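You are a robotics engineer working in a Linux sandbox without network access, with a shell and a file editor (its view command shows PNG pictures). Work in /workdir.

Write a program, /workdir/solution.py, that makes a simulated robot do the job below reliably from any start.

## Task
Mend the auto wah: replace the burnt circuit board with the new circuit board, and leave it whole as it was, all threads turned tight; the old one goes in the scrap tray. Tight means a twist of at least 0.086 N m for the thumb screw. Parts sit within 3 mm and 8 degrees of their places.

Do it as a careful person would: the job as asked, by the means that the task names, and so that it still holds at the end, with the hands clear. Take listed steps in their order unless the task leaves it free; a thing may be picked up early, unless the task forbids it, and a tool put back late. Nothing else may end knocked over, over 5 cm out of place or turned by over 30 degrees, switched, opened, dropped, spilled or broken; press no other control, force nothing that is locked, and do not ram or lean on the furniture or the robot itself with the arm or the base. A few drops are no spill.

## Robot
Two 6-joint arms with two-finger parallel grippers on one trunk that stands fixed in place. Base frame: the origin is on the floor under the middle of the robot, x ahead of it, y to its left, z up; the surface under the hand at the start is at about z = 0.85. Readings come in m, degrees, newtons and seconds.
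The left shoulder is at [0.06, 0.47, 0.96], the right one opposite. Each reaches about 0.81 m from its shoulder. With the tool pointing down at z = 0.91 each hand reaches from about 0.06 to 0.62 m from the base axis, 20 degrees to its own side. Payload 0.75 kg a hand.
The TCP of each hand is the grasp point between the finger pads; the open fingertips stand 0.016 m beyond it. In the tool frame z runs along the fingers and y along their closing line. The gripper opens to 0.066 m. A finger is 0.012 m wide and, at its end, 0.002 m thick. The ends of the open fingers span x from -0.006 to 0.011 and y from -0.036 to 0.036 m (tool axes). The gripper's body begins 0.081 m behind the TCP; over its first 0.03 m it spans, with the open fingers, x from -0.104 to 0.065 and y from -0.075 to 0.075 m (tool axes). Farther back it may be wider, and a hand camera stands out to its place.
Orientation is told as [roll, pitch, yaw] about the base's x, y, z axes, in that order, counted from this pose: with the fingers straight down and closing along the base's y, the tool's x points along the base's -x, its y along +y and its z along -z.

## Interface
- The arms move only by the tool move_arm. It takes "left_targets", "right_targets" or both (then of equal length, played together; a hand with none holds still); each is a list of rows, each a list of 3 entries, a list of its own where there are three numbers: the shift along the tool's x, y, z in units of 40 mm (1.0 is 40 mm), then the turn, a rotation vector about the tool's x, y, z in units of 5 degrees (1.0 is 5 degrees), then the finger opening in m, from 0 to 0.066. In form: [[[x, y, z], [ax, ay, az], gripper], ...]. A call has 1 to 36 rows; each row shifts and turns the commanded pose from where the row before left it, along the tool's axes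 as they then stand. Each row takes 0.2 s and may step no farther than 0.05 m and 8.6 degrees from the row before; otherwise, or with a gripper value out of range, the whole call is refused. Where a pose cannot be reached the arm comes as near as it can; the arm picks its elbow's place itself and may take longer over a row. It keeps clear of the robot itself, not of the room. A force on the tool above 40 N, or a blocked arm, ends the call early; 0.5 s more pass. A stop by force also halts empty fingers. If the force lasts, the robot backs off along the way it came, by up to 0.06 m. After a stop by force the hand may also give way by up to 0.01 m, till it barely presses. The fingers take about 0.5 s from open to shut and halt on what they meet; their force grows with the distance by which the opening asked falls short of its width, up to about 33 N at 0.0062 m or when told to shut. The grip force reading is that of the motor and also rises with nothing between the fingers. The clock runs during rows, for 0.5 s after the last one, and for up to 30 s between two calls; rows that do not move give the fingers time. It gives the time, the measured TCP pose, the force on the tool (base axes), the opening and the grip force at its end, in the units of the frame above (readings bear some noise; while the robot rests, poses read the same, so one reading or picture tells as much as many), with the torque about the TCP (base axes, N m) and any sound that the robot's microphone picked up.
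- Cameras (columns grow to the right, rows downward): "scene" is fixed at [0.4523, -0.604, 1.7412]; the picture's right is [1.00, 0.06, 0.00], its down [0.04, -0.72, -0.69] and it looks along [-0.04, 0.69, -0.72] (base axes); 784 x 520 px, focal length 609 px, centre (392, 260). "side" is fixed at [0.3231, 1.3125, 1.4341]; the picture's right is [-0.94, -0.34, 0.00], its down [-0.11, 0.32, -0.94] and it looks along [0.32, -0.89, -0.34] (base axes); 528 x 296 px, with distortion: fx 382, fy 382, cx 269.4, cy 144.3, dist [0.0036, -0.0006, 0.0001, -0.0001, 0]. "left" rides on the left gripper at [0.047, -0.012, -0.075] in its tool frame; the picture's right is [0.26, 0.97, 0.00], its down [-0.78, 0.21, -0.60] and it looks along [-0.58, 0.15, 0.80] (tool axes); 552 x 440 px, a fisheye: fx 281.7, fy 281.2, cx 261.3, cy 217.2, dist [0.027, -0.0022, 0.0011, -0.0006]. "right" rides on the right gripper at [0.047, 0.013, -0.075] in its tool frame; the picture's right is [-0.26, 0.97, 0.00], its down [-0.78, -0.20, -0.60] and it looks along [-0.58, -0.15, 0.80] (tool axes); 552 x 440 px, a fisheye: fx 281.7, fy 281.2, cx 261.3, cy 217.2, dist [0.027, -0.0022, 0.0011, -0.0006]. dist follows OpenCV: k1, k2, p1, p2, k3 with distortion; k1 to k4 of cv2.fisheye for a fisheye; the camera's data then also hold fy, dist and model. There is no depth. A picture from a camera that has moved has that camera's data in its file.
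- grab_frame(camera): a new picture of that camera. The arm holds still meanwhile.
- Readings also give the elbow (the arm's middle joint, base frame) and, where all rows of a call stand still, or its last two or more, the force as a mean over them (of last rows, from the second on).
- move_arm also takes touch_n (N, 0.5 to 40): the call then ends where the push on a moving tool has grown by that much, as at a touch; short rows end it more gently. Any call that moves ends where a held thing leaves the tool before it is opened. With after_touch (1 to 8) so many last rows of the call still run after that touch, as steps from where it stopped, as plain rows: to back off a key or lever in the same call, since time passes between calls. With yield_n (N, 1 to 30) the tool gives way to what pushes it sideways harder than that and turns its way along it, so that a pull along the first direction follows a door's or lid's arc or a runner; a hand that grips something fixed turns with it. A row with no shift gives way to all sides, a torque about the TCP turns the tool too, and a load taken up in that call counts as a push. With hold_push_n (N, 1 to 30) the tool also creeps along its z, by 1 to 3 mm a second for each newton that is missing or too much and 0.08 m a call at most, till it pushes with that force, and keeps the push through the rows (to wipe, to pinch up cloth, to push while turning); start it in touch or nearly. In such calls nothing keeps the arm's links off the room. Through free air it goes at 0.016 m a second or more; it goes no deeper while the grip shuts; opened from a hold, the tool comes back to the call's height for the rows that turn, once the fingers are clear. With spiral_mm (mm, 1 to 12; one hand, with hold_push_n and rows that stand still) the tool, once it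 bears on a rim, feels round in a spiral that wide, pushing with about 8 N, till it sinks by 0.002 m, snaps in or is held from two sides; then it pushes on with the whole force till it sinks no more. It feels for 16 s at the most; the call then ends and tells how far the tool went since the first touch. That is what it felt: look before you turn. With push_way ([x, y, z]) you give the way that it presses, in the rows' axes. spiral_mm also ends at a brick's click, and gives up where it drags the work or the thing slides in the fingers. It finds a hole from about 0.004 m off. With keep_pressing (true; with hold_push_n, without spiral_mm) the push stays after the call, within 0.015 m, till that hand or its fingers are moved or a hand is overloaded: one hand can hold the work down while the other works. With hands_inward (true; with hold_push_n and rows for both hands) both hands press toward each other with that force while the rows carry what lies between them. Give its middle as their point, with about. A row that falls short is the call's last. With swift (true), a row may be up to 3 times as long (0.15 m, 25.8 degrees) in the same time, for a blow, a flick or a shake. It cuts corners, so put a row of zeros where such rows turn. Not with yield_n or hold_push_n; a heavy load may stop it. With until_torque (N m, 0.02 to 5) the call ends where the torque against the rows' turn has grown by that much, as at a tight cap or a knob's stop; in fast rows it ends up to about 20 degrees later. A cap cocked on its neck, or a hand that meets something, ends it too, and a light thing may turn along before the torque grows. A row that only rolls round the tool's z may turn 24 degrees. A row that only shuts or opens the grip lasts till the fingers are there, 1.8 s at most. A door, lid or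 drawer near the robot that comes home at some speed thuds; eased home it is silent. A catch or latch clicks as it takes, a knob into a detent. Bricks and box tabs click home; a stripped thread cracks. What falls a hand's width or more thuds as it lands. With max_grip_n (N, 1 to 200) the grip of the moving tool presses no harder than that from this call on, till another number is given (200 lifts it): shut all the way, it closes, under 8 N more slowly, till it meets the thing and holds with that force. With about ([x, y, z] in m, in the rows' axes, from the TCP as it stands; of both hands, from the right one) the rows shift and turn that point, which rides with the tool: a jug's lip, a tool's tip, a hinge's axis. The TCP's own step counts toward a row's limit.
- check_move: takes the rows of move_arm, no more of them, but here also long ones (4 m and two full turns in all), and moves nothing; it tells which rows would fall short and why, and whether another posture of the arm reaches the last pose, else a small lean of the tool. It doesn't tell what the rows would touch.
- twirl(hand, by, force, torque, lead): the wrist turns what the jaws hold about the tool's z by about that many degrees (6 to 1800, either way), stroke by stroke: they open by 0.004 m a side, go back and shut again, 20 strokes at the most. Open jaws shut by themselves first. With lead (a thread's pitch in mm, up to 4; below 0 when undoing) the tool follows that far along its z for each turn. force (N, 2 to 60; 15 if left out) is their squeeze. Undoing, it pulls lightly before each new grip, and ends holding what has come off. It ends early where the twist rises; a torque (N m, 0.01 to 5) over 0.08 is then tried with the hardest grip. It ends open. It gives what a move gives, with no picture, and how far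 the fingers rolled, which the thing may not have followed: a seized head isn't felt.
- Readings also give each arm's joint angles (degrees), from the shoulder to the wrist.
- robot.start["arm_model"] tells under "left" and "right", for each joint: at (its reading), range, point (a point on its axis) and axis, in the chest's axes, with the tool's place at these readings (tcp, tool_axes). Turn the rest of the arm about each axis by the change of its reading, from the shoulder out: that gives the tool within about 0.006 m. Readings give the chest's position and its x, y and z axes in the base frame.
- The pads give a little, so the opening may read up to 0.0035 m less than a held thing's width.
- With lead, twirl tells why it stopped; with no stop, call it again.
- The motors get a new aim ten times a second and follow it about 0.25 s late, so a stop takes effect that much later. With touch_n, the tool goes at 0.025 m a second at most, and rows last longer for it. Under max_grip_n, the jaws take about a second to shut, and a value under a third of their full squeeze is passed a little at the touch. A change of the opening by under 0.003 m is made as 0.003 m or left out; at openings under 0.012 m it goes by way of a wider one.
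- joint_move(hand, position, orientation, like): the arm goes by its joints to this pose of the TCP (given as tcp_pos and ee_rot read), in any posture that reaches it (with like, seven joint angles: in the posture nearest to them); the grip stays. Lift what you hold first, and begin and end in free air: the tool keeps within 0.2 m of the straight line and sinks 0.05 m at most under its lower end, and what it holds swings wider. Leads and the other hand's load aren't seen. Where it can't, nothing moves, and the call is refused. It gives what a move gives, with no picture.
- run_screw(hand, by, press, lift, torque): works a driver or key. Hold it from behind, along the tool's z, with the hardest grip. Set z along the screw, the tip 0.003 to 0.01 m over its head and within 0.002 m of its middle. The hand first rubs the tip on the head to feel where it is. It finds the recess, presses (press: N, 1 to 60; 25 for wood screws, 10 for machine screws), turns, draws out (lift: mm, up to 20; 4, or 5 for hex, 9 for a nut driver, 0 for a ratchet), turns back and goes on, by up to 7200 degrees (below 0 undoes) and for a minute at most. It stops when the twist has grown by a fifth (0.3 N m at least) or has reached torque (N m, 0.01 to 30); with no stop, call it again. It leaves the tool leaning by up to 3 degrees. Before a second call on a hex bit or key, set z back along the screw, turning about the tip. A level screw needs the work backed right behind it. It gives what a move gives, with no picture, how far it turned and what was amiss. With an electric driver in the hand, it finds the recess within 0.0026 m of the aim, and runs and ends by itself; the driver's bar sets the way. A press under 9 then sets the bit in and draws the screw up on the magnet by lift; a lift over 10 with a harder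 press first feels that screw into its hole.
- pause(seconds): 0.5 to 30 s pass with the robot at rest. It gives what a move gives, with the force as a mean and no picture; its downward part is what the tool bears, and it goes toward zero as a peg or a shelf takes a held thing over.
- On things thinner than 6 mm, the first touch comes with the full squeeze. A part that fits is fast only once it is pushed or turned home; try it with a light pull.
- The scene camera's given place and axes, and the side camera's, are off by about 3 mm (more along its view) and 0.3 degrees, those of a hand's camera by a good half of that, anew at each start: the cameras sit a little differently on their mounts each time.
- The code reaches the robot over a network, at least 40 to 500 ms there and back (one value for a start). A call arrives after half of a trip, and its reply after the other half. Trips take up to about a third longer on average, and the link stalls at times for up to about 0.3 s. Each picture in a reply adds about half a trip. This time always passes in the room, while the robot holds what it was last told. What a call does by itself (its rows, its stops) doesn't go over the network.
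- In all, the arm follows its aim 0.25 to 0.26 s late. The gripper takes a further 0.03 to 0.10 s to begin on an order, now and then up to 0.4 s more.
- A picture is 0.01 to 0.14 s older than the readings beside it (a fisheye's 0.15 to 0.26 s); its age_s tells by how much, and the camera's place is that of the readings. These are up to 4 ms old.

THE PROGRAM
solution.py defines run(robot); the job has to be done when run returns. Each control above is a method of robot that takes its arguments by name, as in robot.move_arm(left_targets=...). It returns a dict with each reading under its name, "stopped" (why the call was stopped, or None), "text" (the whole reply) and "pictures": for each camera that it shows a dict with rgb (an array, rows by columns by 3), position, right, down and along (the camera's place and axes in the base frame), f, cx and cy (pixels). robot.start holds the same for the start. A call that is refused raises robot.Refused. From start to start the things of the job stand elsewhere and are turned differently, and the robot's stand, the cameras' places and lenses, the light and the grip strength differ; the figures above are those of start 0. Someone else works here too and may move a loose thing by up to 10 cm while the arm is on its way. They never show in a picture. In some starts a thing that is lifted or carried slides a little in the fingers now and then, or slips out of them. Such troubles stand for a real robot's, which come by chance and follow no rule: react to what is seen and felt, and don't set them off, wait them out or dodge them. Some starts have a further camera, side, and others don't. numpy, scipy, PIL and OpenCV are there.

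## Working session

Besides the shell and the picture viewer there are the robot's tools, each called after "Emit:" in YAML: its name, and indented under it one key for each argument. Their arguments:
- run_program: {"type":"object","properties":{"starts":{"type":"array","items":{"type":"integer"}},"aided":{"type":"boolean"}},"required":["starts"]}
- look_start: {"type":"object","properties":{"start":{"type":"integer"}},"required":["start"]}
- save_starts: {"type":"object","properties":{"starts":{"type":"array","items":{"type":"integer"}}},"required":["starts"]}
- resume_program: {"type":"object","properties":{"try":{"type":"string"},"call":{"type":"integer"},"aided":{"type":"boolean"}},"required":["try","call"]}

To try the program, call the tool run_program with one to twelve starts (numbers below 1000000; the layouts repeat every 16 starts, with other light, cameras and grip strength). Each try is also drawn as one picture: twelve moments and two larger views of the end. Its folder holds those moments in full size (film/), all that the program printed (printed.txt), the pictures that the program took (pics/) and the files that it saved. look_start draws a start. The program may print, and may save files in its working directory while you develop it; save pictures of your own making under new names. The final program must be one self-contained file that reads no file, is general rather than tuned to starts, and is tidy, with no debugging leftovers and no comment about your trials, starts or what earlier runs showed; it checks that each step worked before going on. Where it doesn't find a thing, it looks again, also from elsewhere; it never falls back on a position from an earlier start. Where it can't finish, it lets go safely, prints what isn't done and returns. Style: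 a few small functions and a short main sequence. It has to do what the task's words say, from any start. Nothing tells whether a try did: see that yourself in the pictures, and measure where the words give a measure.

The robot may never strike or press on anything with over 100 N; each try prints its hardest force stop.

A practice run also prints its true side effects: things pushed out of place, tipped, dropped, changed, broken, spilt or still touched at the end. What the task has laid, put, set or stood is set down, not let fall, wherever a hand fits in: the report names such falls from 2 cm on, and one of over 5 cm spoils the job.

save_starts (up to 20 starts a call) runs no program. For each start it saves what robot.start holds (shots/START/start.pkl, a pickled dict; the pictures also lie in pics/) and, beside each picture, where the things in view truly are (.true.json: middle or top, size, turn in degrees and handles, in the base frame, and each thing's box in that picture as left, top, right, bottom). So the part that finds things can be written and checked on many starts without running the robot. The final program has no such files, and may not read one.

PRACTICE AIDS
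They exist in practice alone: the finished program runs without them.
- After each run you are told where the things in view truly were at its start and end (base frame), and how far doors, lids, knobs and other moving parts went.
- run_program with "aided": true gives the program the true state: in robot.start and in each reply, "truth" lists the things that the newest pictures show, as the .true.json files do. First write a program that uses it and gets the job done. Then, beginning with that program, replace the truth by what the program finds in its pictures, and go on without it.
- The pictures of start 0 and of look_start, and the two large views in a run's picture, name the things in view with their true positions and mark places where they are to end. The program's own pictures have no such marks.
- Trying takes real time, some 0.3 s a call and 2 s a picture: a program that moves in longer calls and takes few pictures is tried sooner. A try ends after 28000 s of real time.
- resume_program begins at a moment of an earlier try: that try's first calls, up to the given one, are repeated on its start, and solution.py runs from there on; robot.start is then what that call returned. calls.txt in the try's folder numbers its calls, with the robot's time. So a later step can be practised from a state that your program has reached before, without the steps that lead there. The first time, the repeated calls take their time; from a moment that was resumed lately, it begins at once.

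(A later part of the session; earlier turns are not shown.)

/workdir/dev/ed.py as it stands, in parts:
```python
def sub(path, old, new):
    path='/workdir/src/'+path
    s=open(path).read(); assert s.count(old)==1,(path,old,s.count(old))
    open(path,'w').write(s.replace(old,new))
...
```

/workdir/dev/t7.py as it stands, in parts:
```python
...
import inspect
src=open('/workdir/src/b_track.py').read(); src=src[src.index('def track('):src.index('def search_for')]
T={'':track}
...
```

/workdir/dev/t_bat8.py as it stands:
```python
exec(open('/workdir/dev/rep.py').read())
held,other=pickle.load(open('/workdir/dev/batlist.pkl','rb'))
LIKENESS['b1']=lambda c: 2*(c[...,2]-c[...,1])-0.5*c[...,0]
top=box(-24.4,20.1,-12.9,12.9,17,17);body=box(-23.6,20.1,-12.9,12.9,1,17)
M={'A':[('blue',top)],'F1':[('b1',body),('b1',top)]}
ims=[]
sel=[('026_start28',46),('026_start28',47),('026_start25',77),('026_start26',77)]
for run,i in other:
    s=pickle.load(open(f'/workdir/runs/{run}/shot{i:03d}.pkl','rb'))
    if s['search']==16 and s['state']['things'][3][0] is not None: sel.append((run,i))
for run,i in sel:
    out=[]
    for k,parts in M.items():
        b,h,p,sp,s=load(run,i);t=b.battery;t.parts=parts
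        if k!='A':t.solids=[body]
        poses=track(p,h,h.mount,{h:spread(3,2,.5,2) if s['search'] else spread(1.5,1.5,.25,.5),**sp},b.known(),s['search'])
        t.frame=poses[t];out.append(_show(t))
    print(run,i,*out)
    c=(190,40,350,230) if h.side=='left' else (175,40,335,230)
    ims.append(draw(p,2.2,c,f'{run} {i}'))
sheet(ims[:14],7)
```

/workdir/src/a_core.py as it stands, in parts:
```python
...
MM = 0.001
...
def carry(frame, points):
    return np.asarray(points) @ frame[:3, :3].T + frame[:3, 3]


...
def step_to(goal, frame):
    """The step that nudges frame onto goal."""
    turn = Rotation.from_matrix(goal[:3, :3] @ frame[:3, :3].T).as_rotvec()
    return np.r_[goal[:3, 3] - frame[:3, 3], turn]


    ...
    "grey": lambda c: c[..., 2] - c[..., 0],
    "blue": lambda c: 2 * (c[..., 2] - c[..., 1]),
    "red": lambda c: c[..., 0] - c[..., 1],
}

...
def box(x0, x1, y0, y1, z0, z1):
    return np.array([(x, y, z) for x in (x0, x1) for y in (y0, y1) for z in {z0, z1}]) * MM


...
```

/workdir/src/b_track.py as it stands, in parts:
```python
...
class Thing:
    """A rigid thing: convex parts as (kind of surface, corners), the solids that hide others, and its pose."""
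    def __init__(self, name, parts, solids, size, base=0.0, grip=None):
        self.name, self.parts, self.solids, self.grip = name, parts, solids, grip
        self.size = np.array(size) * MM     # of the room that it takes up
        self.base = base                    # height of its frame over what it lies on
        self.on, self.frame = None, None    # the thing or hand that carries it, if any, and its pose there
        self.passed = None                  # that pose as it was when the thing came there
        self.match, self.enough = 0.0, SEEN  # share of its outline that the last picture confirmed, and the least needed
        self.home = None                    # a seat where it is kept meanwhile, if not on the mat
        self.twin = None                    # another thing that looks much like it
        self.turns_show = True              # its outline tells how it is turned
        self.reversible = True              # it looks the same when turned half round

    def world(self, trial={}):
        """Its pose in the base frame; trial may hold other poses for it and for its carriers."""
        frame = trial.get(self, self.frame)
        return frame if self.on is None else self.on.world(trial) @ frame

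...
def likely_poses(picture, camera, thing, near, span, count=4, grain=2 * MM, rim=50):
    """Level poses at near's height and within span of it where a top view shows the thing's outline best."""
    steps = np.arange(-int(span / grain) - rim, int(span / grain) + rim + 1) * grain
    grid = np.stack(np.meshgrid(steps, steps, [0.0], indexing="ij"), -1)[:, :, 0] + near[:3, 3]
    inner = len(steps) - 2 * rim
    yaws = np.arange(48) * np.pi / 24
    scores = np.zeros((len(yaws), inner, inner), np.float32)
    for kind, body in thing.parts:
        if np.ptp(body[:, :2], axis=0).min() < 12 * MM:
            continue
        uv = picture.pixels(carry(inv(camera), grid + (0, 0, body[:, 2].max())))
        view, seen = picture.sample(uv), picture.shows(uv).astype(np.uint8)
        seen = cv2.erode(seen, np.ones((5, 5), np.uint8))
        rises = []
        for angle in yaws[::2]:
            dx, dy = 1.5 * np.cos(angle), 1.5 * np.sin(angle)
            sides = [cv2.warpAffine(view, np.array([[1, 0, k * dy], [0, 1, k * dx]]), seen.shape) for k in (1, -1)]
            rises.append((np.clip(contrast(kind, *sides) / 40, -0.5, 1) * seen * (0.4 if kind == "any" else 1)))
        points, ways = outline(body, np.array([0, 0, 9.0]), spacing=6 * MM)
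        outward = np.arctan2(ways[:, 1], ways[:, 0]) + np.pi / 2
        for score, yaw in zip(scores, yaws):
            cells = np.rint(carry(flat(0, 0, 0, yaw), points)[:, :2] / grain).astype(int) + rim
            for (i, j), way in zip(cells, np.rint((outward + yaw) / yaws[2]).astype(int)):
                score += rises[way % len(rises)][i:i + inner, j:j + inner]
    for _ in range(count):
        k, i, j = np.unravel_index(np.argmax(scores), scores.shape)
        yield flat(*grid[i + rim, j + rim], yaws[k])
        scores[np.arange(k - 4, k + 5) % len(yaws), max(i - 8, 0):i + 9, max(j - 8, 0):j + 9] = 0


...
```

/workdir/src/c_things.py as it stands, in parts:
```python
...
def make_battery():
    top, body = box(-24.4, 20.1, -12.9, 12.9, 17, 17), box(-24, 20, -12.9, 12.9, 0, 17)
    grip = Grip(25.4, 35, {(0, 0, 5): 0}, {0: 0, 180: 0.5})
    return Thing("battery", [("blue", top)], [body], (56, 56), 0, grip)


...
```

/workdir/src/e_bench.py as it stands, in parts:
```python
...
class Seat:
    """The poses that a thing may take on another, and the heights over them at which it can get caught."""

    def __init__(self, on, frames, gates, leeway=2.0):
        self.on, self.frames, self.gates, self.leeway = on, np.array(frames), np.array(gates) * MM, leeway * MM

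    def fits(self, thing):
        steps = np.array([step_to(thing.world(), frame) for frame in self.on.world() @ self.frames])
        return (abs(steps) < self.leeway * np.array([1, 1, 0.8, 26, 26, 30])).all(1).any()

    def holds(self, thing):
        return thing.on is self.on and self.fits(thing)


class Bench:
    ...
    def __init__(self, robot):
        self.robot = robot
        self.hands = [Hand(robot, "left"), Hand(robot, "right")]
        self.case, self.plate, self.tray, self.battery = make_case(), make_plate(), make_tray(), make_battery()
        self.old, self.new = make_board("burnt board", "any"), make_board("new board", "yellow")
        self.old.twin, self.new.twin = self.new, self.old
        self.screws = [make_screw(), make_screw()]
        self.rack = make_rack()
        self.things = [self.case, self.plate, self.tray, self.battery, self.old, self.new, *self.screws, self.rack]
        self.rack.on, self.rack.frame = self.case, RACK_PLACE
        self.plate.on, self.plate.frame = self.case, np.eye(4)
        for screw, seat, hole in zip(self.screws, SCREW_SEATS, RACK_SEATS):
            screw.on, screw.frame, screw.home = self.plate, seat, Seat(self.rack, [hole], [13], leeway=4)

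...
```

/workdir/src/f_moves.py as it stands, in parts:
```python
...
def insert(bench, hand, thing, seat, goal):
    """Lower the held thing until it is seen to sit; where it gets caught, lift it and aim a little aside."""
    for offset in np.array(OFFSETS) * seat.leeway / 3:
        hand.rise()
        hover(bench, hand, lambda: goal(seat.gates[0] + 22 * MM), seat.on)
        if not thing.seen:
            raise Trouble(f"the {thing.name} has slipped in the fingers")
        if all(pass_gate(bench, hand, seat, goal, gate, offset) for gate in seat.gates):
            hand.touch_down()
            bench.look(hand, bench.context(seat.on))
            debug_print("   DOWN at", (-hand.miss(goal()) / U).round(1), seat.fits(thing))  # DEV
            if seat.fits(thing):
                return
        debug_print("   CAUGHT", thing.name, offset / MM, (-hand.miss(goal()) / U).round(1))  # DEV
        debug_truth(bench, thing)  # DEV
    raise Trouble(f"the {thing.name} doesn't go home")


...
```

View /workdir/dev/c.png

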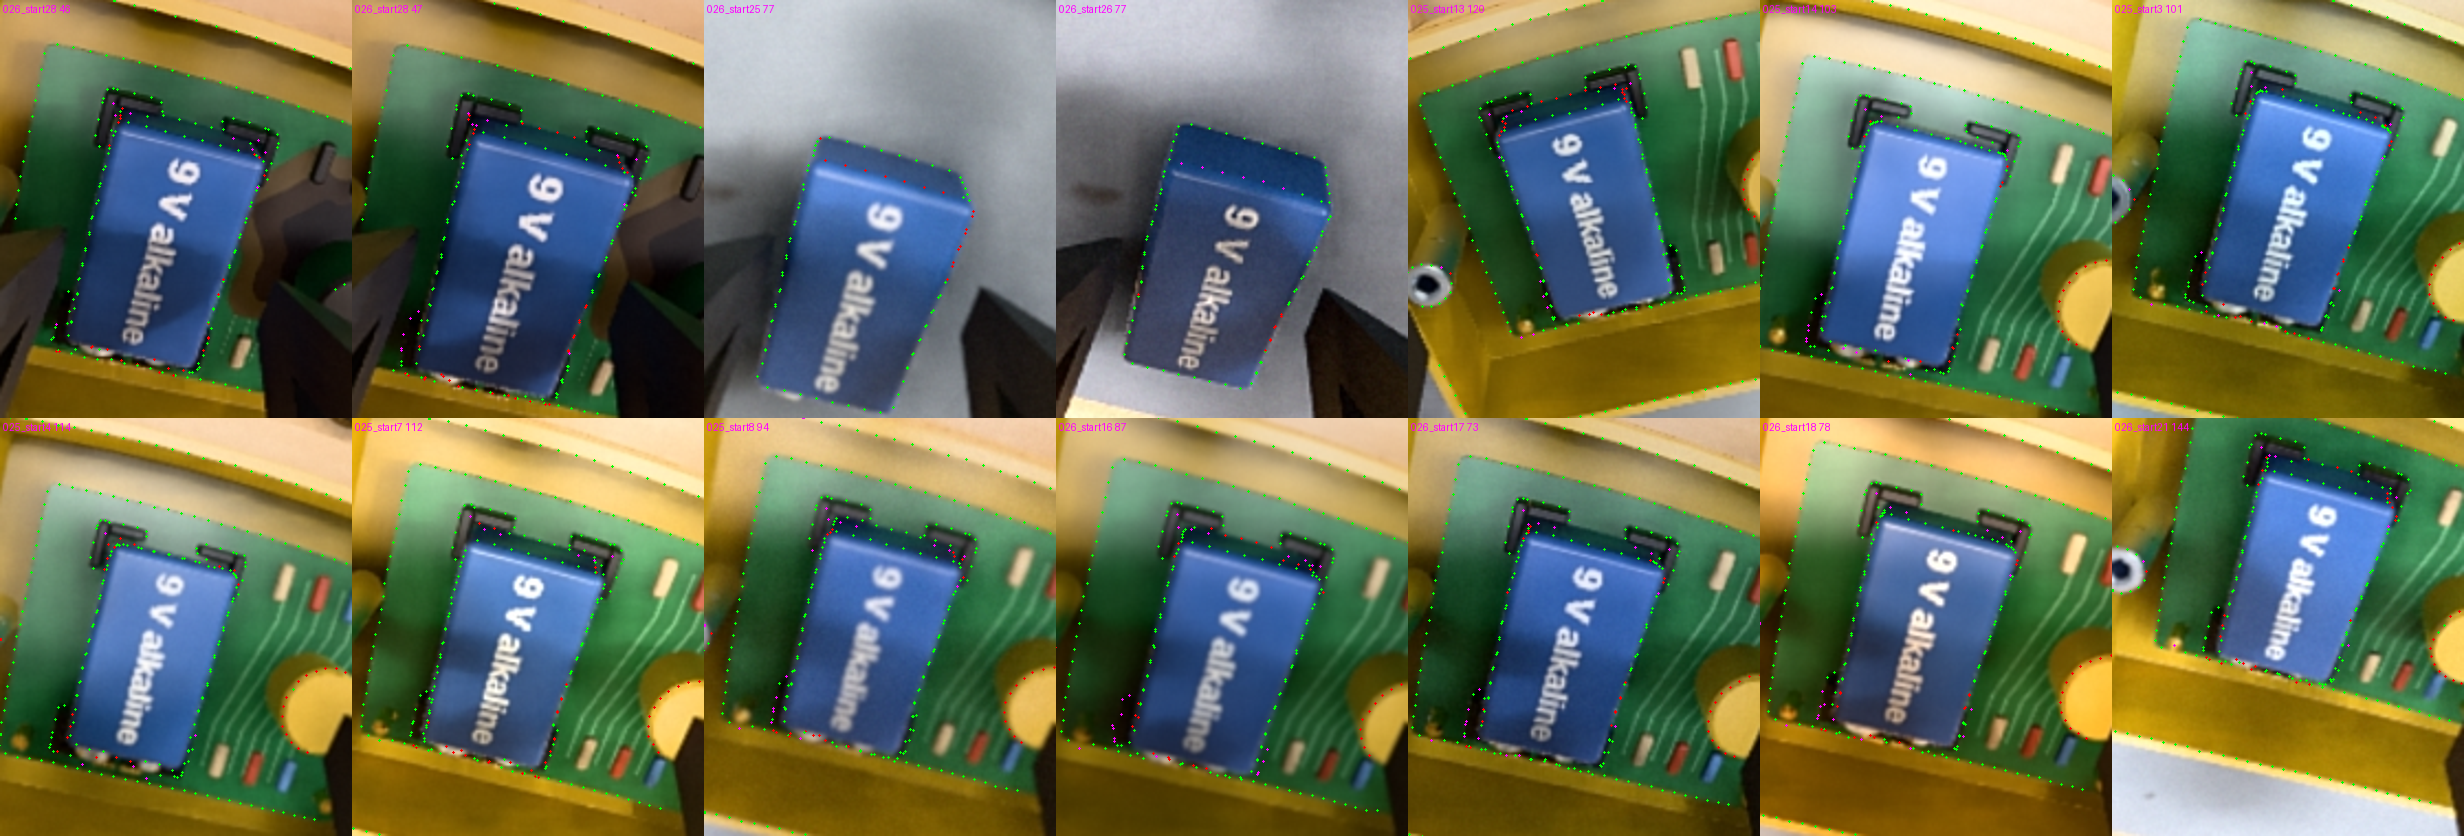

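```bash
cd /workdir; sed -i "s/^M={'A':.*/M={'A':[('blue',top)],'F1':[('b1',top)]}/; s/if k!='A':t.solids=\[body\]/pass/" dev/t_bat8.py; python3 dev/t_bat8.py
```

```text
026_start28 46 battery 0.98 [-0.6, -16.4, 1.6] [0.0, 0.0, -0.0] battery 0.75 [-0.6, -16.3, 1.6] [0.0, 0.0, 0.0]
026_start28 47 battery 0.89 [-0.6, -16.4, 1.6] [0.0, 0.0, 0.0] battery 0.82 [-0.6, -16.3, 1.6] [0.0, 0.0, 0.1]
026_start25 77 battery 0.68 [467.4, 320.6, 850.0] [0.0, 0.0, 1.6] battery 0.66 [467.4, 320.6, 850.0] [0.0, 0.0, 1.6]
026_start26 77 battery 0.73 [517.7, 162.4, 850.0] [0.0, 0.0, 1.2] battery 0.80 [517.7, 162.4, 850.0] [0.0, 0.0, 1.2]
025_start13 120 battery 0.91 [0.1, -15.6, 2.0] [0.2, -1.2, 0.1] battery 0.93 [1.0, -15.9, 2.1] [-0.2, -3.7, -0.4]
025_start14 103 battery 0.95 [0.5, -15.9, 0.8] [0.9, 0.7, -0.3] battery 0.89 [0.3, -15.8, 0.8] [1.0, 1.0, -0.2]
025_start3 101 battery 1.00 [-0.4, -15.6, 0.9] [1.5, 0.1, 0.0] battery 0.98 [-0.6, -15.7, 0.7] [0.9, 0.4, 0.2]
025_start4 114 battery 0.98 [0.3, -15.1, 1.2] [0.8, 1.0, -0.0] battery 0.95 [0.1, -15.1, 1.4] [1.0, 1.2, -0.1]
025_start7 112 battery 0.95 [0.6, -16.4, 2.0] [-0.8, -1.5, 0.7] battery 0.84 [1.0, -15.6, 2.2] [1.7, -2.8, 1.3]
025_start8 94 battery 0.98 [0.0, -15.9, 2.7] [0.7, -0.8, -0.1] battery 0.91 [0.3, -15.7, 2.5] [1.0, -1.9, 0.2]
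026_start16 87 battery 1.00 [0.4, -16.1, 2.3] [-1.4, -0.7, 0.4] battery 0.93 [0.7, -15.8, 2.0] [-0.4, -1.5, 0.3]
026_start17 73 battery 0.91 [0.3, -16.8, 2.2] [-2.2, -1.9, 0.3] battery 0.86 [1.0, -16.3, 2.5] [-0.8, -4.2, 0.3]
026_start18 78 battery 0.95 [-0.3, -15.4, 1.6] [1.6, 0.2, 0.1] battery 0.80 [0.8, -15.9, 2.5] [-0.4, -3.5, 0.1]
026_start21 144 battery 1.00 [-0.3, -16.0, 1.8] [-0.6, -0.9, -0.0] battery 0.89 [-0.0, -15.9, 1.9] [-0.6, -2.2, 0.1]
026_start22 80 battery 0.93 [0.2, -15.9, 1.6] [0.1, 1.0, 0.2] battery 0.93 [0.2, -16.0, 1.1] [0.1, 0.8, -0.1]
026_start25 87 battery 0.95 [0.2, -16.0, 1.2] [1.1, 0.4, 0.8] battery 0.89 [-0.1, -15.9, 1.4] [1.3, 1.0, 1.1]
026_start26 120 battery 1.00 [0.3, -16.0, 1.3] [-0.7, -0.9, 0.3] battery 0.89 [0.8, -15.5, 0.7] [0.5, -2.0, 0.5]
026_start27 97 battery 0.93 [0.4, -16.1, 2.0] [1.1, -0.6, 0.5] battery 0.86 [0.7, -16.3, 2.2] [0.2, -2.0, 0.7]
026_start28 82 battery 0.98 [0.4, -15.2, 1.0] [0.8, 0.1, -0.4] battery 0.98 [0.2, -15.4, 0.8] [0.0, 0.2, -0.4]
026_start31 172 battery 0.95 [0.4, -15.8, 1.5] [-0.3, -0.1, 0.0] battery 0.80 [1.2, -15.7, 1.8] [0.1, -2.9, -0.0]
```

```bash
cd /workdir; sed -i "s/^M={'A'/M={'G':[('b1',body),('blue',top)],'H':[('b5',body),('blue',top)],'A'/; s/^LIKENESS\['b4'\].*/LIKENESS['b5']=lambda c: 2*(c[...,2]-c[...,1])-0.3*c[...,0]/" dev/t_bat6.py; (python3 dev/t_bat6.py G > /tmp/a.txt & python3 dev/t_bat6.py H > /tmp/b.txt; wait); cat /tmp/a.txt /tmp/b.txt
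```

```text
== G match mean 0.88 p10 0.80 min 0.73
   start13: 116:0.81(0,3,-0°) 117:0.92(-0,3,-1°) 118:0.92(-0,3,-1°) 119:0.88(-0,3,-1°) 
   start14: 99:0.89(-1,-2,-10°) 100:0.87(-1,-2,-10°) 101:0.91(-1,-2,-10°) 102:0.82(-2,-2,-11°) 
   start4: 107:0.86(1,9,1°) 108:0.90(0,9,-0°) 109:0.88(0,9,-0°) 110:0.91(-2,8,-10°) 111:0.95(-2,8,-10°) 112:0.89(-2,8,-10°) 113:0.97(-2,8,-10°) 
   start25: 78:0.80(-4,1,3°) 79:0.93(-4,0,2°) 80:0.91(-4,0,2°) 81:0.98(-4,0,2°) 82:0.83(-6,-2,-13°) 83:0.86(-6,-2,-13°) 84:0.83(-6,-2,-13°) 85:0.84(-6,-2,-13°) 86:0.77(-6,-3,-13°) 
   start26: 116:0.83(-1,-2,-7°) 117:0.80(-1,-2,-8°) 118:0.88(-1,-2,-8°) 119:0.90(-1,-1,-8°) 
== H match mean 0.89 p10 0.82 min 0.77
   start13: 116:0.84(0,3,-0°) 117:0.92(-0,3,-1°) 118:0.92(-0,3,-1°) 119:0.88(-0,3,-1°) 
   start14: 99:0.84(-1,-2,-10°) 100:0.85(-1,-2,-10°) 101:0.89(-1,-2,-10°) 102:0.81(-2,-2,-10°) 
   start4: 107:0.91(1,9,1°) 108:0.90(1,9,-0°) 109:0.88(0,9,-0°) 110:0.92(-2,8,-10°) 111:0.92(-2,8,-10°) 112:0.92(-2,8,-10°) 113:0.95(-2,8,-10°) 
   start25: 78:0.82(-4,0,3°) 79:0.95(-4,0,2°) 80:0.91(-4,-0,2°) 81:0.95(-4,0,2°) 82:0.82(-6,-2,-13°) 83:0.84(-6,-2,-13°) 84:0.84(-6,-2,-13°) 85:0.82(-6,-2,-13°) 86:0.78(-6,-3,-14°) 
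   start26: 116:0.85(-1,-2,-7°) 117:0.83(-1,-2,-8°) 118:0.89(-1,-2,-8°) 119:0.90(-1,-1,-8°) 
```

```bash
cd /workdir; python3 - <<'EOF'
exec(open('/workdir/dev/ed.py').read())
sub('a_core','''    "blue": lambda c: 2 * (c[..., 2] - c[..., 1]),
''','''    "blue": lambda c: 2 * (c[..., 2] - c[..., 1]),
    "navy": lambda c: 2 * (c[..., 2] - c[..., 1]) - 0.3 * c[..., 0],
''')
sub('b_track','''        self.twin = None ''','''        self.flanks = []                    # further parts, which show only while it sits in no other thing
        self.twin = None ''')
sub('b_track','''    for kind, body in thing.parts:
        if carry(to_camera''','''    for kind, body in thing.parts + ([] if isinstance(thing.on, Thing) else thing.flanks):
        if carry(to_camera''')
sub('c_things','''box(-24, 20, -12.9, 12.9, 0, 17)''','''box(-23.6, 20.1, -12.9, 12.9, 1, 17)''')
sub('c_things','''    return Thing("battery", [("blue", top)], [body], (56, 56), 0, grip)
''','''    battery = Thing("battery", [("blue", top)], [body], (56, 56), 0, grip)
    battery.flanks = [("navy", body)]
    return battery
''')
EOF
cat dev/ed.py; for r in 21 27; do awk '/STEP fit the new/{p=1} /STEP put the battery/{p=0} p' runs/026_start$r/log.txt | cut -c1-250 | grep -v "miss\|TRUE [btw]" | head -24; echo; done;  awk '/STEP put the burnt/{p=1} p' runs/026_start17/log.txt | cut -c1-250 | grep -v "miss\|TRUE [tw]\|TRUE b[al]\|TRUE new" | head -50
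```

```text
def sub(path, old, new):
    path='/workdir/src/'+path
    s=open(path).read(); assert s.count(old)==1,(path,old,s.count(old))
    open(path,'w').write(s.replace(old,new))
def between(path, start, end, new):
    path='/workdir/src/'+path
    s=open(path).read()
    i=s.index(start); j=s.index(end,i) if end else len(s)
    open(path,'w').write(s[:i]+new+s[j:])
=== STEP fit the new board #514 t=612
   PLAN new board right yaw 90 lean 20 to case [ 0.     0.    -0.024] 0 cost 3.23
   LOOK 66 #519 right [-1.8  7.5  0.3  1.4 -2.5  0.6] case 0.99 [411.6, 19.1, 908.0] [0.0, 0.0, 0.1]
   LOOK 67 #523 right [-2.3  7.8  0.2  1.4 -2.6  0.7] case 0.99 [411.6, 19.1, 908.0] [0.0, 0.0, 0.1]
   LOOK 68 #528 right [-1.9  9.  -3.3  1.6 -2.4  1.1] board 0.88 [355.6, -146.1, 850.0] [0.0, 0.0, 164.8]
   LOOK 69 #532 right [-1.9  9.  -3.3  1.6 -2.4  1.1] board 0.07 [355.6, -146.1, 850.0] [0.0, 0.0, 164.8]
   LOOK 70 #534 right [-1.9  9.  -3.3  1.6 -2.4  1.1] board 0.08 [355.6, -146.1, 850.0] [0.0, 0.0, 164.8]
!!! TROUBLE the new board has shifted #534 t=638
   TRUE new circuit board [0.333, -0.219, 0.859] 75.0 0 [0.85, 0.868]
   TRUE scrap tray [0.506, -0.189, 0.864] -81.0 0 [0.85, 0.878]
   PLAN new board right yaw 90 lean 20 to case [ 0.     0.    -0.024] 0 cost 3.87
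   LOOK 71 #540 right [-2.   7.5  0.6  1.3 -2.7  0.7] case 0.99 [411.6, 19.1, 908.0] [0.0, 0.0, 0.1]
   LOOK 72 #544 right [-2.6  7.9  0.3  1.3 -2.7  0.7] case 0.99 [411.6, 19.1, 908.0] [0.0, 0.0, 0.1]
   LOOK 73 #549 right [-2.6  7.9  0.3  1.3 -2.7  0.7] board 0.18 [355.6, -146.1, 850.0] [0.0, 0.0, 164.8]
   SHOT 74 #552 right
   search new board [(0.89, [0.333, -0.22, 0.85], 164), (0.54, [0.332, -0.22, 0.85], -16), (0.22, [0.322, -0.26, 0.85], -1), (0.09, [0.344, -0.225, 0.85], 131), (0.89, [0.331, -0.218, 0.852], 164), (0.55, [0.333, -0.218, 0.852], -16), (0.27, [0.322, 
!!! TROUBLE the new board was not where it had been #552 t=669
   TRUE new circuit board [0.333, -0.219, 0.859] 75.0 0 [0.85, 0.868]
   TRUE scrap tray [0.506, -0.189, 0.864] -81.0 0 [0.85, 0.878]
   PLAN new board right yaw 75 lean 20 to case [ 0.     0.    -0.024] 0 cost 3.11
   LOOK 75 #556 right [-1.9  8.   1.3  1.4 -2.5  0.9] case 0.99 [411.6, 19.1, 908.0] [0.0, 0.0, 0.1]
   LOOK 76 #560 right [-2.2  7.9  1.   1.5 -2.5  0.9] case 0.99 [411.6, 19.1, 908.0] [0.0, 0.0, 0.1]
   LOOK 77 #564 right [-1.4  9.1 -3.5  1.3 -2.4  0.9] board 0.84 [333.6, -216.2, 850.0] [0.0, 0.0, 163.9]
   LOOK 78 #568 right [-1.1  9.5 -3.6  1.4 -2.3  1. ] board 0.83 [333.6, -216.2, 850.0] [0.0, 0.0, 163.9]

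=== STEP fit the new board #498 t=586
   PLAN new board right yaw 90 lean 0 to None [ 0.3343 -0.0623  0.85  ] 0 cost 3.17
   LOOK 61 #504 right [ 0.2 -0.4 -0.7 -2.3  0.9 -0.6] board 0.81 [357.6, -85.7, 850.0] [0.0, 0.0, 97.4]
   LOOK 62 #508 right [-1.1 -0.6 -0.8 -2.3  0.8 -0.4] board 0.87 [357.6, -85.7, 850.0] [0.0, 0.0, 97.4]
   LOOK 63 #511 right [-1.2 -0.6 -0.8 -2.2  0.6 -0.4] board 0.87 [357.6, -85.7, 850.0] [0.0, 0.0, 97.4]
   glide 0.2,0.1,-9.6/0.0 -0.0,-0.2,-9.5/2.9 -0.9,-1.4,-7.8/4.2 -0.8,-0.2,-4.7/4.1 0.0,0.8,-1.6/4.0 0.2,1.3,0.8/2.8 rot [ 0.4  0.4 -0. ]
   LOOK 64 #518 right [-1.6 -0.7 -1.4 -2.2  0.5 -0.3] board 0.82 [357.6, -85.7, 850.0] [0.0, 0.0, 97.4]
   glide! 0.6,1.5,-10.5/0.0 0.3,0.6,-8.1/0.1 0.0,-0.0,-4.4/-0.9 -1.1,-0.3,0.1/-2.4 rot [-0.   0.9 -0.1]
#522 gripped right t=622.4 tool [ 0.3314 -0.089   0.8711] [-1.9, 1.8, -172.2] F [-0.8, -0.7, 1.6] T [0.17, -0.08, 0.02] gap 0.0185 32.6 
   SHOT 65 #528 right
   load board 0.79 [-26.0, -0.1, -21.8] [1.4, -0.5, -90.2] [0.79]
   glide -0.1,1.7,-15.8/0.0 -0.1,1.3,-12.6/-0.6 0.1,0.7,-8.3/-2.3 -0.2,-0.6,-6.1/-1.8 -0.1,-0.6,-3.8/-1.1 0.4,0.1,-0.7/-1.2 rot [-0.2  0.1 -0.3]
   glide! 0.0,0.0,-20.0/0.0 0.7,0.4,-17.3/0.0 1.0,1.0,-12.7/-2.3 0.7,0.5,-11.2/-1.5 0.0,-1.0,-11.3/0.9 -0.9,-1.7,-10.8/3.1 -1.3,-2.4,-10.8/5.8 rot [-0.5  0.3 -0.1]
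   DOWN at [ 0.9  2.3 -0.5  0.7 -0.4  0.4]
   LOOK 66 #545 right [-1.6 -0.8 -1.5 -2.1  0.3 -0.4] board 0.82 [334.0, -60.7, 850.0] [0.0, 0.0, 1.2]
   TRUE new circuit board [0.338, -0.064, 0.859] -90.0 0 [0.85, 0.868]
   PLAN new board left yaw 90 lean -4 to case [ 0.     0.    -0.024] 0 cost 0.16
   LOOK 67 #552 left [ 1.  -1.1  0.   1.4 -0.1 -2.5] case 0.96 [409.3, 167.7, 908.0] [0.0, 0.0, -0.1]
   LOOK 68 #555 left [ 0.9 -0.7  0.   1.3 -0.1 -2.6] case 0.92 [409.3, 167.7, 908.0] [0.0, 0.0, -0.1]
   LOOK 69 #560 left [ 0.9 -0.4 -1.3  1.3 -0.2 -2.6] board 0.77 [335.3, -66.7, 850.0] [0.0, 0.0, -0.5]
   LOOK 70 #564 left [ 0.9 -0.4 -1.3  1.3 -0.2 -2.6] board 0.03 [335.3, -66.7, 850.0] [0.0, 0.0, -0.5]
   LOOK 71 #566 left [ 0.9 -0.4 -1.3  1.3 -0.2 -2.6] board 0.04 [335.3, -66.7, 850.0] [0.0, 0.0, -0.5]
   LOOK 72 #569 left [ 0.9 -0.4 -1.3  1.3 -0.2 -2.6] board 0.05 [335.3, -66.7, 850.0] [0.0, 0.0, -0.5]
   LOOK 73 #571 left [ 0.9 -0.4 -1.3  1.3 -0.2 -2.6] board 0.04 [335.3, -66.7, 850.0] [0.0, 0.0, -0.5]

=== STEP put the burnt board in the scrap tray #982 t=1392
   PLAN burnt board left yaw 90 lean 0 to None [ 0.3344 -0.0356  0.85  ] 0 cost 2.93
   LOOK 123 #987 left [ 0.1 -1.6  0.5  0.8 -0.6  0.3] board 0.93 [514.1, 368.5, 850.0] [0.0, 0.0, 0.5]
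   LOOK 124 #993 left [ 0.5 -2.9  0.1  1.  -0.6  0. ] board 0.88 [514.1, 368.5, 850.0] [0.0, 0.0, 0.5]
   LOOK 125 #998 left [ 0.6 -2.9  0.3  1.  -0.6 -0. ] board 0.90 [514.1, 368.5, 850.0] [0.0, 0.0, 0.5]
   glide 2.1,-0.0,-8.5/0.0 2.2,-0.0,-8.4/2.4 1.9,-0.1,-6.0/2.5 1.0,-0.0,-2.3/1.3 -0.1,0.2,-1.5/2.3 -0.9,0.1,0.3/2.0 rot [-0.1  0.2 -0.1]
   LOOK 126 #1005 left [ 0.5 -3.3  0.3  1.2 -0.6 -0.1] board 0.87 [514.1, 368.5, 850.0] [0.0, 0.0, 0.5]
   glide! -0.9,0.4,-11.6/0.0 -1.9,0.7,-10.9/2.3 -0.8,0.5,-7.0/1.4 0.1,0.5,-5.1/2.5 -0.2,-0.2,-1.8/2.2 0.5,-0.5,-0.3/2.5 rot [-0.2  0.4 -0.1]
#1011 gripped left t=1427.1 tool [0.5131 0.3961 0.8713] [0.2, 0.9, 90.6] F [-2.1, 1.5, 4.1] T [-0.02, 0.19, -0.01] gap 0.0185 33.1 
   SHOT 127 #1017 left
   load board 0.88 [-27.7, -0.0, -21.1] [-0.6, 0.4, -89.8] [0.88]
   glide -1.0,1.0,-13.5/0.0 -0.0,-0.1,-10.2/-0.3 -0.0,-0.6,-8.1/0.6 -0.6,0.3,-8.1/3.4 -0.5,0.1,-5.4/3.7 -1.2,1.2,-5.4/6.7 -0.1,-0.7,-0.4/4.7 rot [ 0.6 -0.3  0.1]
   glide! 0.0,0.0,-20.0/0.0 0.3,0.0,-18.2/0.9 0.1,0.2,-16.1/1.5 -0.1,0.5,-15.8/3.9 0.2,-0.1,-13.0/3.8 0.3,0.1,-11.7/5.2 0.1,0.2,-10.9/7.1 rot [0.7 0.4 0.1]
   DOWN at [ 0.   0.4 -0.7 -1.4 -0.1 -0.3]
   LOOK 128 #1037 left [ 0.5 -3.3  0.8  0.7 -0.9 -0. ] board 0.92 [334.1, -35.1, 850.0] [0.0, 0.0, -0.3]
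   TRUE burnt circuit board [0.334, -0.033, 0.859] -90.0 0 [0.85, 0.868]
   PLAN burnt board right yaw 90 lean -4 to scrap tray [0.    0.    0.004] 165 cost 0.43
   LOOK 129 #1044 right [ 0.2 -0.1  0.6  1.1  1.3 -0. ] tray 0.95 [500.0, -68.5, 850.0] [0.0, 0.0, -2.6]
   LOOK 130 #1047 right [-0.9 -0.3  0.   1.   1.3 -0.3] tray 0.95 [500.0, -68.5, 850.0] [0.0, 0.0, -2.6]
   LOOK 131 #1052 right [ 0.2 -0.2 -0.6  0.8  1.1 -0.3] board 0.89 [333.4, -31.8, 850.0] [0.0, 0.0, -0.5]
   LOOK 132 #1057 right [ 0.2 -0.2 -0.6  0.8  1.1 -0.3] board 0.02 [333.4, -31.8, 850.0] [0.0, 0.0, -0.5]
   LOOK 133 #1059 right [ 0.2 -0.2 -0.6  0.8  1.1 -0.3] board 0.02 [333.4, -31.8, 850.0] [0.0, 0.0, -0.5]
!!! TROUBLE the burnt board has shifted #1059 t=1503
   TRUE burnt circuit board [0.315, -0.097, 0.859] -86.0 0 [0.85, 0.868]
   TRUE scrap tray [0.502, -0.07, 0.864] -92.0 0 [0.85, 0.878]
   PLAN burnt board right yaw 90 lean -4 to scrap tray [0.    0.    0.004] 165 cost 0.39
   LOOK 134 #1065 right [ 0.2 -0.2  0.3  1.   1.2  0.1] tray 0.95 [499.7, -68.7, 850.0] [0.0, 0.0, -2.5]
   LOOK 135 #1068 right [-1.  -0.4  0.4  1.   1.2 -0.2] tray 0.96 [499.7, -68.7, 850.0] [0.0, 0.0, -2.5]
   LOOK 136 #1071 right [-1.1 -0.5  0.3  1.   1.1 -0.2] tray 0.96 [499.7, -68.7, 850.0] [0.0, 0.0, -2.5]
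   LOOK 137 #1076 right [ 0.2 -0.1  0.6  1.1  1.3 -0. ] board 0.24 [333.4, -31.8, 850.0] [0.0, 0.0, -0.5]
   SHOT 138 #1079 right
   search burnt board [(0.92, [0.313, -0.095, 0.85], 3), (0.54, [0.313, -0.096, 0.85], -176), (0.32, [0.316, -0.12, 0.85], 4), (0.23, [0.317, -0.137, 0.85], 5), (0.91, [0.311, -0.094, 0.852], 3), (0.55, [0.311, -0.094, 0.854], -176), (0.38, [0.313, -
!!! TROUBLE the burnt board was not where it had been #1079 t=1541
   TRUE burnt circuit board [0.315, -0.097, 0.859] -86.0 0 [0.85, 0.868]
   TRUE scrap tray [0.502, -0.07, 0.864] -92.0 0 [0.85, 0.878]
   PLAN burnt board right yaw 90 lean -4 to scrap tray [0.    0.    0.004] 165 cost 0.31
   LOOK 139 #1083 right [ 0.2 -0.1  0.6  0.9  1.3  0. ] tray 0.94 [499.9, -68.8, 850.0] [0.0, 0.0, -2.5]
   LOOK 140 #1088 right [-1.  -0.5  0.6  0.9  1.2 -0.2] tray 0.96 [499.9, -68.8, 850.0] [0.0, 0.0, -2.5]
   LOOK 141 #1092 right [-1.  -0.4  0.4  0.9  1.1 -0.1] tray 0.96 [499.9, -68.8, 850.0] [0.0, 0.0, -2.5]
   LOOK 142 #1097 right [ 0.1 -0.  -0.5  0.9  1.1 -0.3] board 0.90 [315.3, -95.1, 850.0] [0.0, 0.0, 3.5]
   LOOK 143 #1101 right [ 0.1 -0.2 -1.   0.6  1.  -0.6] board 0.84 [315.3, -95.1, 850.0] [0.0, 0.0, 3.5]
   glide 0.5,0.6,-8.5/0.0 0.4,0.4,-5.9/-0.0 -0.1,-0.4,-2.4/-0.8 0.3,-0.1,0.2/-1.0 rot [ 0.4 -0.4  0. ]
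   LOOK 144 #1106 right [ 0.2 -0.1 -1.   0.5  1.  -0.6] board 0.81 [315.3, -95.1, 850.0] [0.0, 0.0, 3.5]
   glide! 0.2,-0.0,-11.4/0.0 -0.3,-0.9,-8.8/0.4 0.1,0.2,-5.8/0.4 0.5,0.2,-3.0/0.6 0.3,0.7,0.5/-0.1 rot [ 0.5 -0.4 -0.1]
#1111 gripped right t=1587.3 tool [ 0.3137 -0.0676  0.8703] [-0.5, 5.2, 94.1] F [0.1, 1.6, 5.7] T [-0.2, 0.31, -0.04] gap 0.0185 33.0 
   SHOT 145 #1117 right
   load board 0.92 [-25.9, -0.3, -22.4] [4.7, -0.2, -89.8] [0.92]
   load board 0.93 [-25.9, -0.3, -22.4] [4.9, -0.4, -89.8] [0.93]
   LOOK 146 #1120 right [-1.1 -0.3  0.4  0.9  1.1 -0.1] tray 0.96 [499.9, -68.8, 850.0] [0.0, 0.0, -2.5]
   glide 1.8,0.9,-5.8/0.0 1.2,0.4,-5.7/2.4 1.0,0.7,-5.7/4.9 0.1,-0.2,-6.0/7.7 -1.4,-1.3,-5.6/10.3 -1.1,-0.3,-1.8/9.5 -0.5,0.2,1.9/7.6 rot [-0.   0.2 -0. ]Traceback (most recent call last):
  File "<stdin>", line 2, in <module>
  File "<string>", line 3, in sub
FileNotFoundError: [Errno 2] No such file or directory: '/workdir/src/a_core'
```

```bash
cd /workdir; python3 - <<'EOF'
exec(open('/workdir/dev/ed.py').read())
sub('a_core.py','''    "blue": lambda c: 2 * (c[..., 2] - c[..., 1]),
''','''    "blue": lambda c: 2 * (c[..., 2] - c[..., 1]),
    "navy": lambda c: 2 * (c[..., 2] - c[..., 1]) - 0.3 * c[..., 0],
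''')
sub('b_track.py','''        self.twin = None ''','''        self.flanks = []                    # further parts, which show only while it sits in no other thing
        self.twin = None ''')
sub('b_track.py','''    for kind, body in thing.parts:
        if carry(to_camera''','''    for kind, body in thing.parts + ([] if isinstance(thing.on, Thing) else thing.flanks):
        if carry(to_camera''')
sub('c_things.py','''box(-24, 20, -12.9, 12.9, 0, 17)''','''box(-23.6, 20.1, -12.9, 12.9, 1, 17)''')
sub('c_things.py','''    return Thing("battery", [("blue", top)], [body], (56, 56), 0, grip)
''','''    battery = Thing("battery", [("blue", top)], [body], (56, 56), 0, grip)
    battery.flanks = [("navy", body)]
    return battery
''')
EOF
grep -n "TRUE thumb" runs/026_start16/log.txt | tail -4; awk '/STEP take off/{p=1} /STEP take out the battery/{p=0} p' runs/026_start21/log.txt | cut -c1-220 | grep -v "miss\|TRUE [t]\|TRUE b[lu]\|TRUE new" | head -30; awk '/STEP put the second screw in/{p=1} /STEP take off/{p=0} p' runs/026_start31/log.txt | grep -E "DOWN|TROUBLE" | cut -c1-100 | tail -22
```

```text
599:   TRUE thumb screw [0.359, 0.121, 0.91] -1.0 0 [0.899, 0.92]
600:   TRUE thumb screw [0.36, 0.019, 0.91] -89.0 0 [0.899, 0.92]
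608:   TRUE thumb screw [0.359, 0.121, 0.91] -1.0 0 [0.899, 0.92]
609:   TRUE thumb screw [0.36, 0.019, 0.91] -89.0 0 [0.899, 0.92]
=== STEP take off the back plate #324 t=419
   PLAN back plate left yaw 0 lean 8 to None [0.4116 0.1941 0.853 ] 0 cost 1.26
   LOOK 40 #330 left [ 1.3 -0.1  0.6 -0.6  0.3  3.4] plate 0.99 [0.0, 0.0, 0.0] [0.0, 0.0, 0.0]
   LOOK 41 #334 left [ 1.1  0.1  0.7 -0.7  0.3  3.3] plate 0.99 [0.0, 0.0, 0.0] [0.0, 0.0, 0.0]
   glide 0.4,0.0,-7.1/0.0 0.6,0.0,-4.4/0.2 0.1,0.6,-2.5/1.2 0.8,0.0,1.7/-0.5 rot [ 0.2 -0.3  0.2]
   LOOK 42 #339 left [ 1.3  0.2  0.7 -0.8  0.3  3.4] plate 0.99 [0.0, 0.0, 0.0] [0.0, 0.0, 0.0]
   glide! 0.6,-0.1,-10.4/0.0 0.0,0.4,-10.2/2.6 -0.1,0.7,-7.5/2.9 0.9,-1.0,-1.8/0.2 0.3,-0.5,-2.0/1.7 -0.2,-0.0,-1.9/3.3 -0.4,0.2,-2.0/5.3 -0.7,0.5,-0.2/5.5 rot [0.9 0.2 0.1]
#347 gripped left t=445.1 tool [0.4037 0.0193 0.9301] [-0.1, -8.2, -3.4] F [-3.7, 5.1, 0.3] T [-0.19, -0.3, -0.01] gap 0.0354 32.9 
#349 send left t=449.2 tool [0.4036 0.019  0.9711] [-0.4, -8.3, -3.5] F [-2.8, 5.4, -3.0] T [-0.18, -0.04, -0.03] gap 0.0 21.6 stopped in row 2 (left hand): the held thing left the tool; the commanded pose is now the mea
!!! TROUBLE the left hand was stopped: stopped in row 2 (left hand): the held thing left the tool; the commanded pose is now the measured one #349 t=449
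   TRUE back plate [0.402, 0.017, 0.915] -93.0 0 [0.908, 0.922]
   TRUE wah pedal case [0.409, 0.02, 0.883] -90.0 0 [0.858, 0.908]
   TRUE scrap tray [0.506, -0.189, 0.864] -81.0 0 [0.85, 0.878]
   SHOT 43 #355 left
   search back plate [(0.39, [0.437, 0.009, 0.853], -2), (0.39, [0.437, 0.009, 0.853], 178), (0.35, [0.418, 0.012, 0.853], -3), (0.34, [0.417, 0.012, 0.853], 177), (0.96, [0.408, 0.015, 0.903], -3), (0.42, [0.426, 0.014,
   PLAN back plate left yaw 0 lean 8 to None [0.4116 0.1941 0.853 ] 0 cost 1.20
   LOOK 44 #358 left [ 0.   0.3 -7.5 -1.6 -0.   4.6] plate 0.97 [404.2, 16.1, 902.8] [-0.9, -0.4, -1.3]
   LOOK 45 #363 left [ 0.4  0.  -7.8 -1.8 -0.1  4.6] plate 0.98 [404.2, 16.1, 902.8] [-0.9, -0.4, -1.3]
   glide 0.1,1.0,-11.7/0.0 0.1,1.0,-9.0/0.3 0.9,0.2,-1.9/-3.8 0.6,0.6,-0.8/-3.2 -0.8,-0.5,-0.1/-3.1 rot [ 0.  -0.   0.1]
   LOOK 46 #369 left [ 0.4 -0.2 -7.7 -1.8 -0.1  4.6] plate 0.96 [404.2, 16.1, 902.8] [-0.9, -0.4, -1.3]
   glide! -0.8,-0.3,-11.9/0.0 -0.5,-0.4,-7.5/-1.4 -0.6,-0.8,-5.1/-0.8 -0.2,-0.5,-1.8/-1.3 -0.4,-0.1,-1.7/0.2 -0.1,0.1,0.3/-0.1 rot [0.  0.  0.1]
#375 gripped left t=472.5 tool [0.3956 0.0159 0.9245] [0.8, -8.3, -5.7] F [-9.0, 14.5, -0.4] T [-0.29, -0.36, -0.05] gap 0.0354 33.1 
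   SHOT 47 #381 left
   load plate 0.96 [5.2, -0.0, -22.6] [0.0, 8.4, -0.2] [0.96]
   glide 0.6,1.4,-12.4/0.0 0.5,1.0,-9.3/-0.2 -0.2,0.8,-6.8/0.3 0.5,-0.3,-3.2/-0.3 -0.4,0.1,-0.8/0.0 rot [-0.  -0.1  0.1]
   glide! 0.0,0.0,-20.0/0.0 0.4,-0.3,-16.9/-0.4 -0.2,-0.6,-13.7/-1.1 -0.3,-0.6,-11.1/-1.2 -0.9,0.1,-8.2/-1.5 -1.2,-0.0,-6.0/-1.0 -0.0,-0.6,-3.7/-0.6 -0.6,0.1,-3.2/1.4 -2.0,1.3,-3.0/3.9 -2.5,1.6,-2.6/6.2 rot [0.4 0.9 0.3]
   DOWN at [ 2.9 -1.7 -8.6 -0.4 -0.8 -0.5]
   LOOK 48 #400 left [ 1.8 -0.2  0.8 -1.   0.1  3.3] plate 1.00 [415.9, 191.8, 853.0] [0.0, 0.0, -1.5]
   TRUE back plate [0.413, 0.192, 0.857] -92.0 0 [0.85, 0.864]
   TRUE wah pedal case [0.41, 0.019, 0.883] -90.0 0 [0.858, 0.908]
   DOWN at [-0.  -0.8  4.4 -0.7 -0.  -0.3] False
   DOWN at [-1.   0.3  5.7 -1.  -0.2 -0.1] False
   DOWN at [ 0.3 -1.1  4.3 -0.2 -0.6  0. ] False
   DOWN at [-0.7  0.   5.6 -0.5 -0.8 -0.1] False
   DOWN at [ 0.8 -1.3  3.9 -0.1 -0.4 -0.2] False
!!! TROUBLE the thumb screw doesn't go home #605 t=672
   DOWN at [ 1.5 -1.   3.5 -0.4 -0.4 -0.1] False
   DOWN at [-0.5 -0.3  5.1 -0.3 -0.5 -0.5] False
   DOWN at [ 1.7 -0.9  3.6 -0.6 -0.6 -0.1] False
   DOWN at [ 0.9 -0.5  3.8 -1.  -0.5  0. ] False
   DOWN at [-0.7 -0.2  5.3 -0.3 -0.4 -0.2] False
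   DOWN at [ 0.1 -1.3  4.8 -0.  -0.1 -0.4] False
   DOWN at [-0.4  0.   5.  -0.  -0.2 -0.3] False
!!! TROUBLE the thumb screw doesn't go home #885 t=930
   DOWN at [ 1.2 -0.6  4.6 -0.4 -0.6 -0.3] False
   DOWN at [-0.1 -0.4  5.  -0.5 -0.8 -0.5] False
   DOWN at [ 0.7  0.2  4.5 -0.2 -0.6 -0.3] False
   DOWN at [-0.4 -0.5  5.1 -0.5 -0.5 -0.1] False
   DOWN at [-0.3 -0.2  5.1 -0.3 -0.7 -0.1] False
   DOWN at [ 1.  -1.2  4.6 -0.9 -0.5 -0.4] False
   DOWN at [-0.3 -0.4  5.1 -0.3 -0.7 -0.1] False
   DOWN at [ 3.9 -1.1  3.1 -0.4 -1.  -0.2] True
```

```bash
cd /workdir; python3 - <<'EOF'
exec(open('/workdir/dev/ed.py').read())
sub('e_bench.py','''    """The poses that a thing may take on another, and the heights over them at which it can get caught."""

    def __init__(self, on, frames, gates, leeway=2.0):
        self.on, self.frames, self.gates, self.leeway = on, np.array(frames), np.array(gates) * MM, leeway * MM

    def fits(self, thing):
        steps = np.array([step_to(thing.world(), frame) for frame in self.on.world() @ self.frames])
        return (abs(steps) < self.leeway * np.array([1, 1, 0.8, 26, 26, 30])).all(1).any()
''','''    """The poses that a thing may take on another, and the heights over them at which it can get caught."""

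    def __init__(self, on, frames, gates, leeway=2.0, slide=0.0):
        self.on, self.frames, self.gates, self.leeway = on, np.array(frames), np.array(gates) * MM, leeway * MM
        self.slide = slide * MM             # how far a thing may slide home by itself, if the fingers can't follow

    def fits(self, thing, slide=0.0):
        steps = np.array([step_to(thing.world(), frame) for frame in self.on.world() @ self.frames])
        return (abs(steps) < self.leeway * np.array([1, 1, 0.8, 26, 26, 30]) + (0, 0, slide, 0, 0, 0)).all(1).any()
''')
sub('e_bench.py','''Seat(self.rack, [hole], [13], leeway=4)''','''Seat(self.rack, [hole], [13], leeway=4, slide=4)''')
sub('f_moves.py','''            if seat.fits(thing):
                return''','''            if seat.fits(thing, seat.slide):
                return''')
EOF
python3 - <<'EOF'
import glob,re
# in-finger slides per thing: change between successive load fits of one carry
from collections import Counter
n=Counter();sl=Counter()
for f in sorted(glob.glob('/workdir/runs/02[2-6]_*/log.txt')):
    first=None
    for l in open(f):
        if 'gripped' in l: first=None;name=None
        m=re.match(r'\s+load (\w+) ([\d.]+) \[(.*?)\] \[(.*?)\] \[(.*?)\]',l)
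        if m and first is None:
            first=1;n[m[1]]+=1
            if len(m[5].split(','))>1 : sl[m[1]]+=1;print(f[14:-8],l.strip()[:110])
print(n,sl)
EOF
```

```text
025_start12 load screw 0.80 [-0.3, -0.1, -18.0] [-0.0, 0.1, 0.1] [0.8, 0.8]
025_start14 load plate 0.61 [-2.1, 0.0, -24.1] [0.8, -3.4, 0.0] [0.61, 0.5, 0.56, 0.61, 0.39, 0.62, 0.35, 0.34]
025_start14 load battery 0.80 [2.7, -0.1, -13.0] [-0.1, -16.6, -0.0] [0.64, 0.68, 0.56, 0.54, 0.33, 0.8, 0.33, 0.57]
025_start3 load battery 0.73 [-2.0, 0.0, -21.2] [0.3, 0.9, 0.5] [0.73, 0.77, 0.59, 0.73, 0.3, 0.63, 0.25, 0.59]
025_start4 load battery 0.93 [-3.8, -1.2, -27.2] [-2.4, -3.5, -1.3] [0.5, 0.93]
025_start7 load board 0.79 [-27.1, 0.1, -20.0] [-1.1, 0.2, -90.2] [0.79, 0.79, 0.42, 0.82]
025_start8 load battery 0.68 [-3.4, 0.5, -20.1] [1.8, 2.8, 0.1] [0.64, 0.68, 0.68, 0.58, 0.32, 0.61, 0.16, 0.57]
026_start16 load board 0.76 [-27.0, -0.4, -21.4] [0.5, 0.1, -89.6] [0.76, 0.75, 0.76, 0.76, 0.29, 0.2, 0.14, 0.21]
026_start16 load battery 0.64 [-1.8, 0.1, -18.4] [-0.0, 0.8, 0.5] [0.64, 0.64, 0.64, 0.6, 0.4, 0.48, 0.0, 0.48]
026_start17 load battery 0.65 [-2.7, -0.1, -20.3] [-0.1, 1.1, 0.2] [0.62, 0.65, 0.54, 0.65, 0.42, 0.57, 0.1, 0.54]
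026_start17 load plate 0.78 [-2.1, 0.0, -19.9] [1.0, -2.1, -0.2] [0.78, 0.76, 0.53, 0.75, 0.26, 0.77, 0.38, 0.41]
026_start21 load battery 0.79 [-0.7, -0.1, -19.2] [3.4, 22.8, 3.7] [0.67, 0.67, 0.79, 0.82]
026_start21 load board 0.71 [-27.7, -6.5, -14.0] [-19.3, 5.8, -75.7] [0.71, 0.71, 0.71, 0.71, 0.32, 0.3, 0.16, 0.14]
026_start21 load plate 0.75 [4.2, -0.0, -23.4] [0.1, 12.2, 0.0] [0.75, 0.75, 0.47, 0.53, 0.46, 0.45, 0.24, 0.39]
026_start22 load plate 0.77 [4.2, -0.1, -23.2] [-0.4, 11.6, -0.3] [0.77, 0.8, 0.48, 0.61, 0.38, 0.45, 0.18, 0.43]
026_start25 load battery 0.78 [5.4, -0.4, -14.3] [-0.7, -9.9, -0.4] [0.48, 0.58, 0.5, 0.78]
026_start26 load battery 0.85 [-0.6, -0.7, -23.7] [-1.5, -5.7, -1.0] [0.71, 0.71, 0.78, 0.78, 0.79, 0.85]
026_start26 load battery 0.81 [-4.7, -1.0, -18.6] [-0.5, 0.1, -1.9] [0.62, 0.71, 0.67, 0.81]
026_start27 load battery 0.64 [-1.2, 0.0, -18.4] [-0.5, 1.9, 0.2] [0.64, 0.64, 0.67, 0.65, 0.32, 0.65, 0.32, 0.58]
026_start28 load battery 0.72 [-2.2, 0.3, -19.5] [0.3, 0.1, 0.8] [0.72, 0.72, 0.6, 0.68, 0.28, 0.58, 0.25, 0.59]
026_start31 load battery 0.68 [-1.1, -0.2, -19.5] [-1.0, 0.9, 0.0] [0.64, 0.68, 0.56, 0.62, 0.33, 0.62, 0.16, 0.58]
Counter({'screw': 82, 'board': 49, 'battery': 36, 'plate': 35}) Counter({'battery': 13, 'plate': 4, 'board': 3, 'screw': 1})
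```

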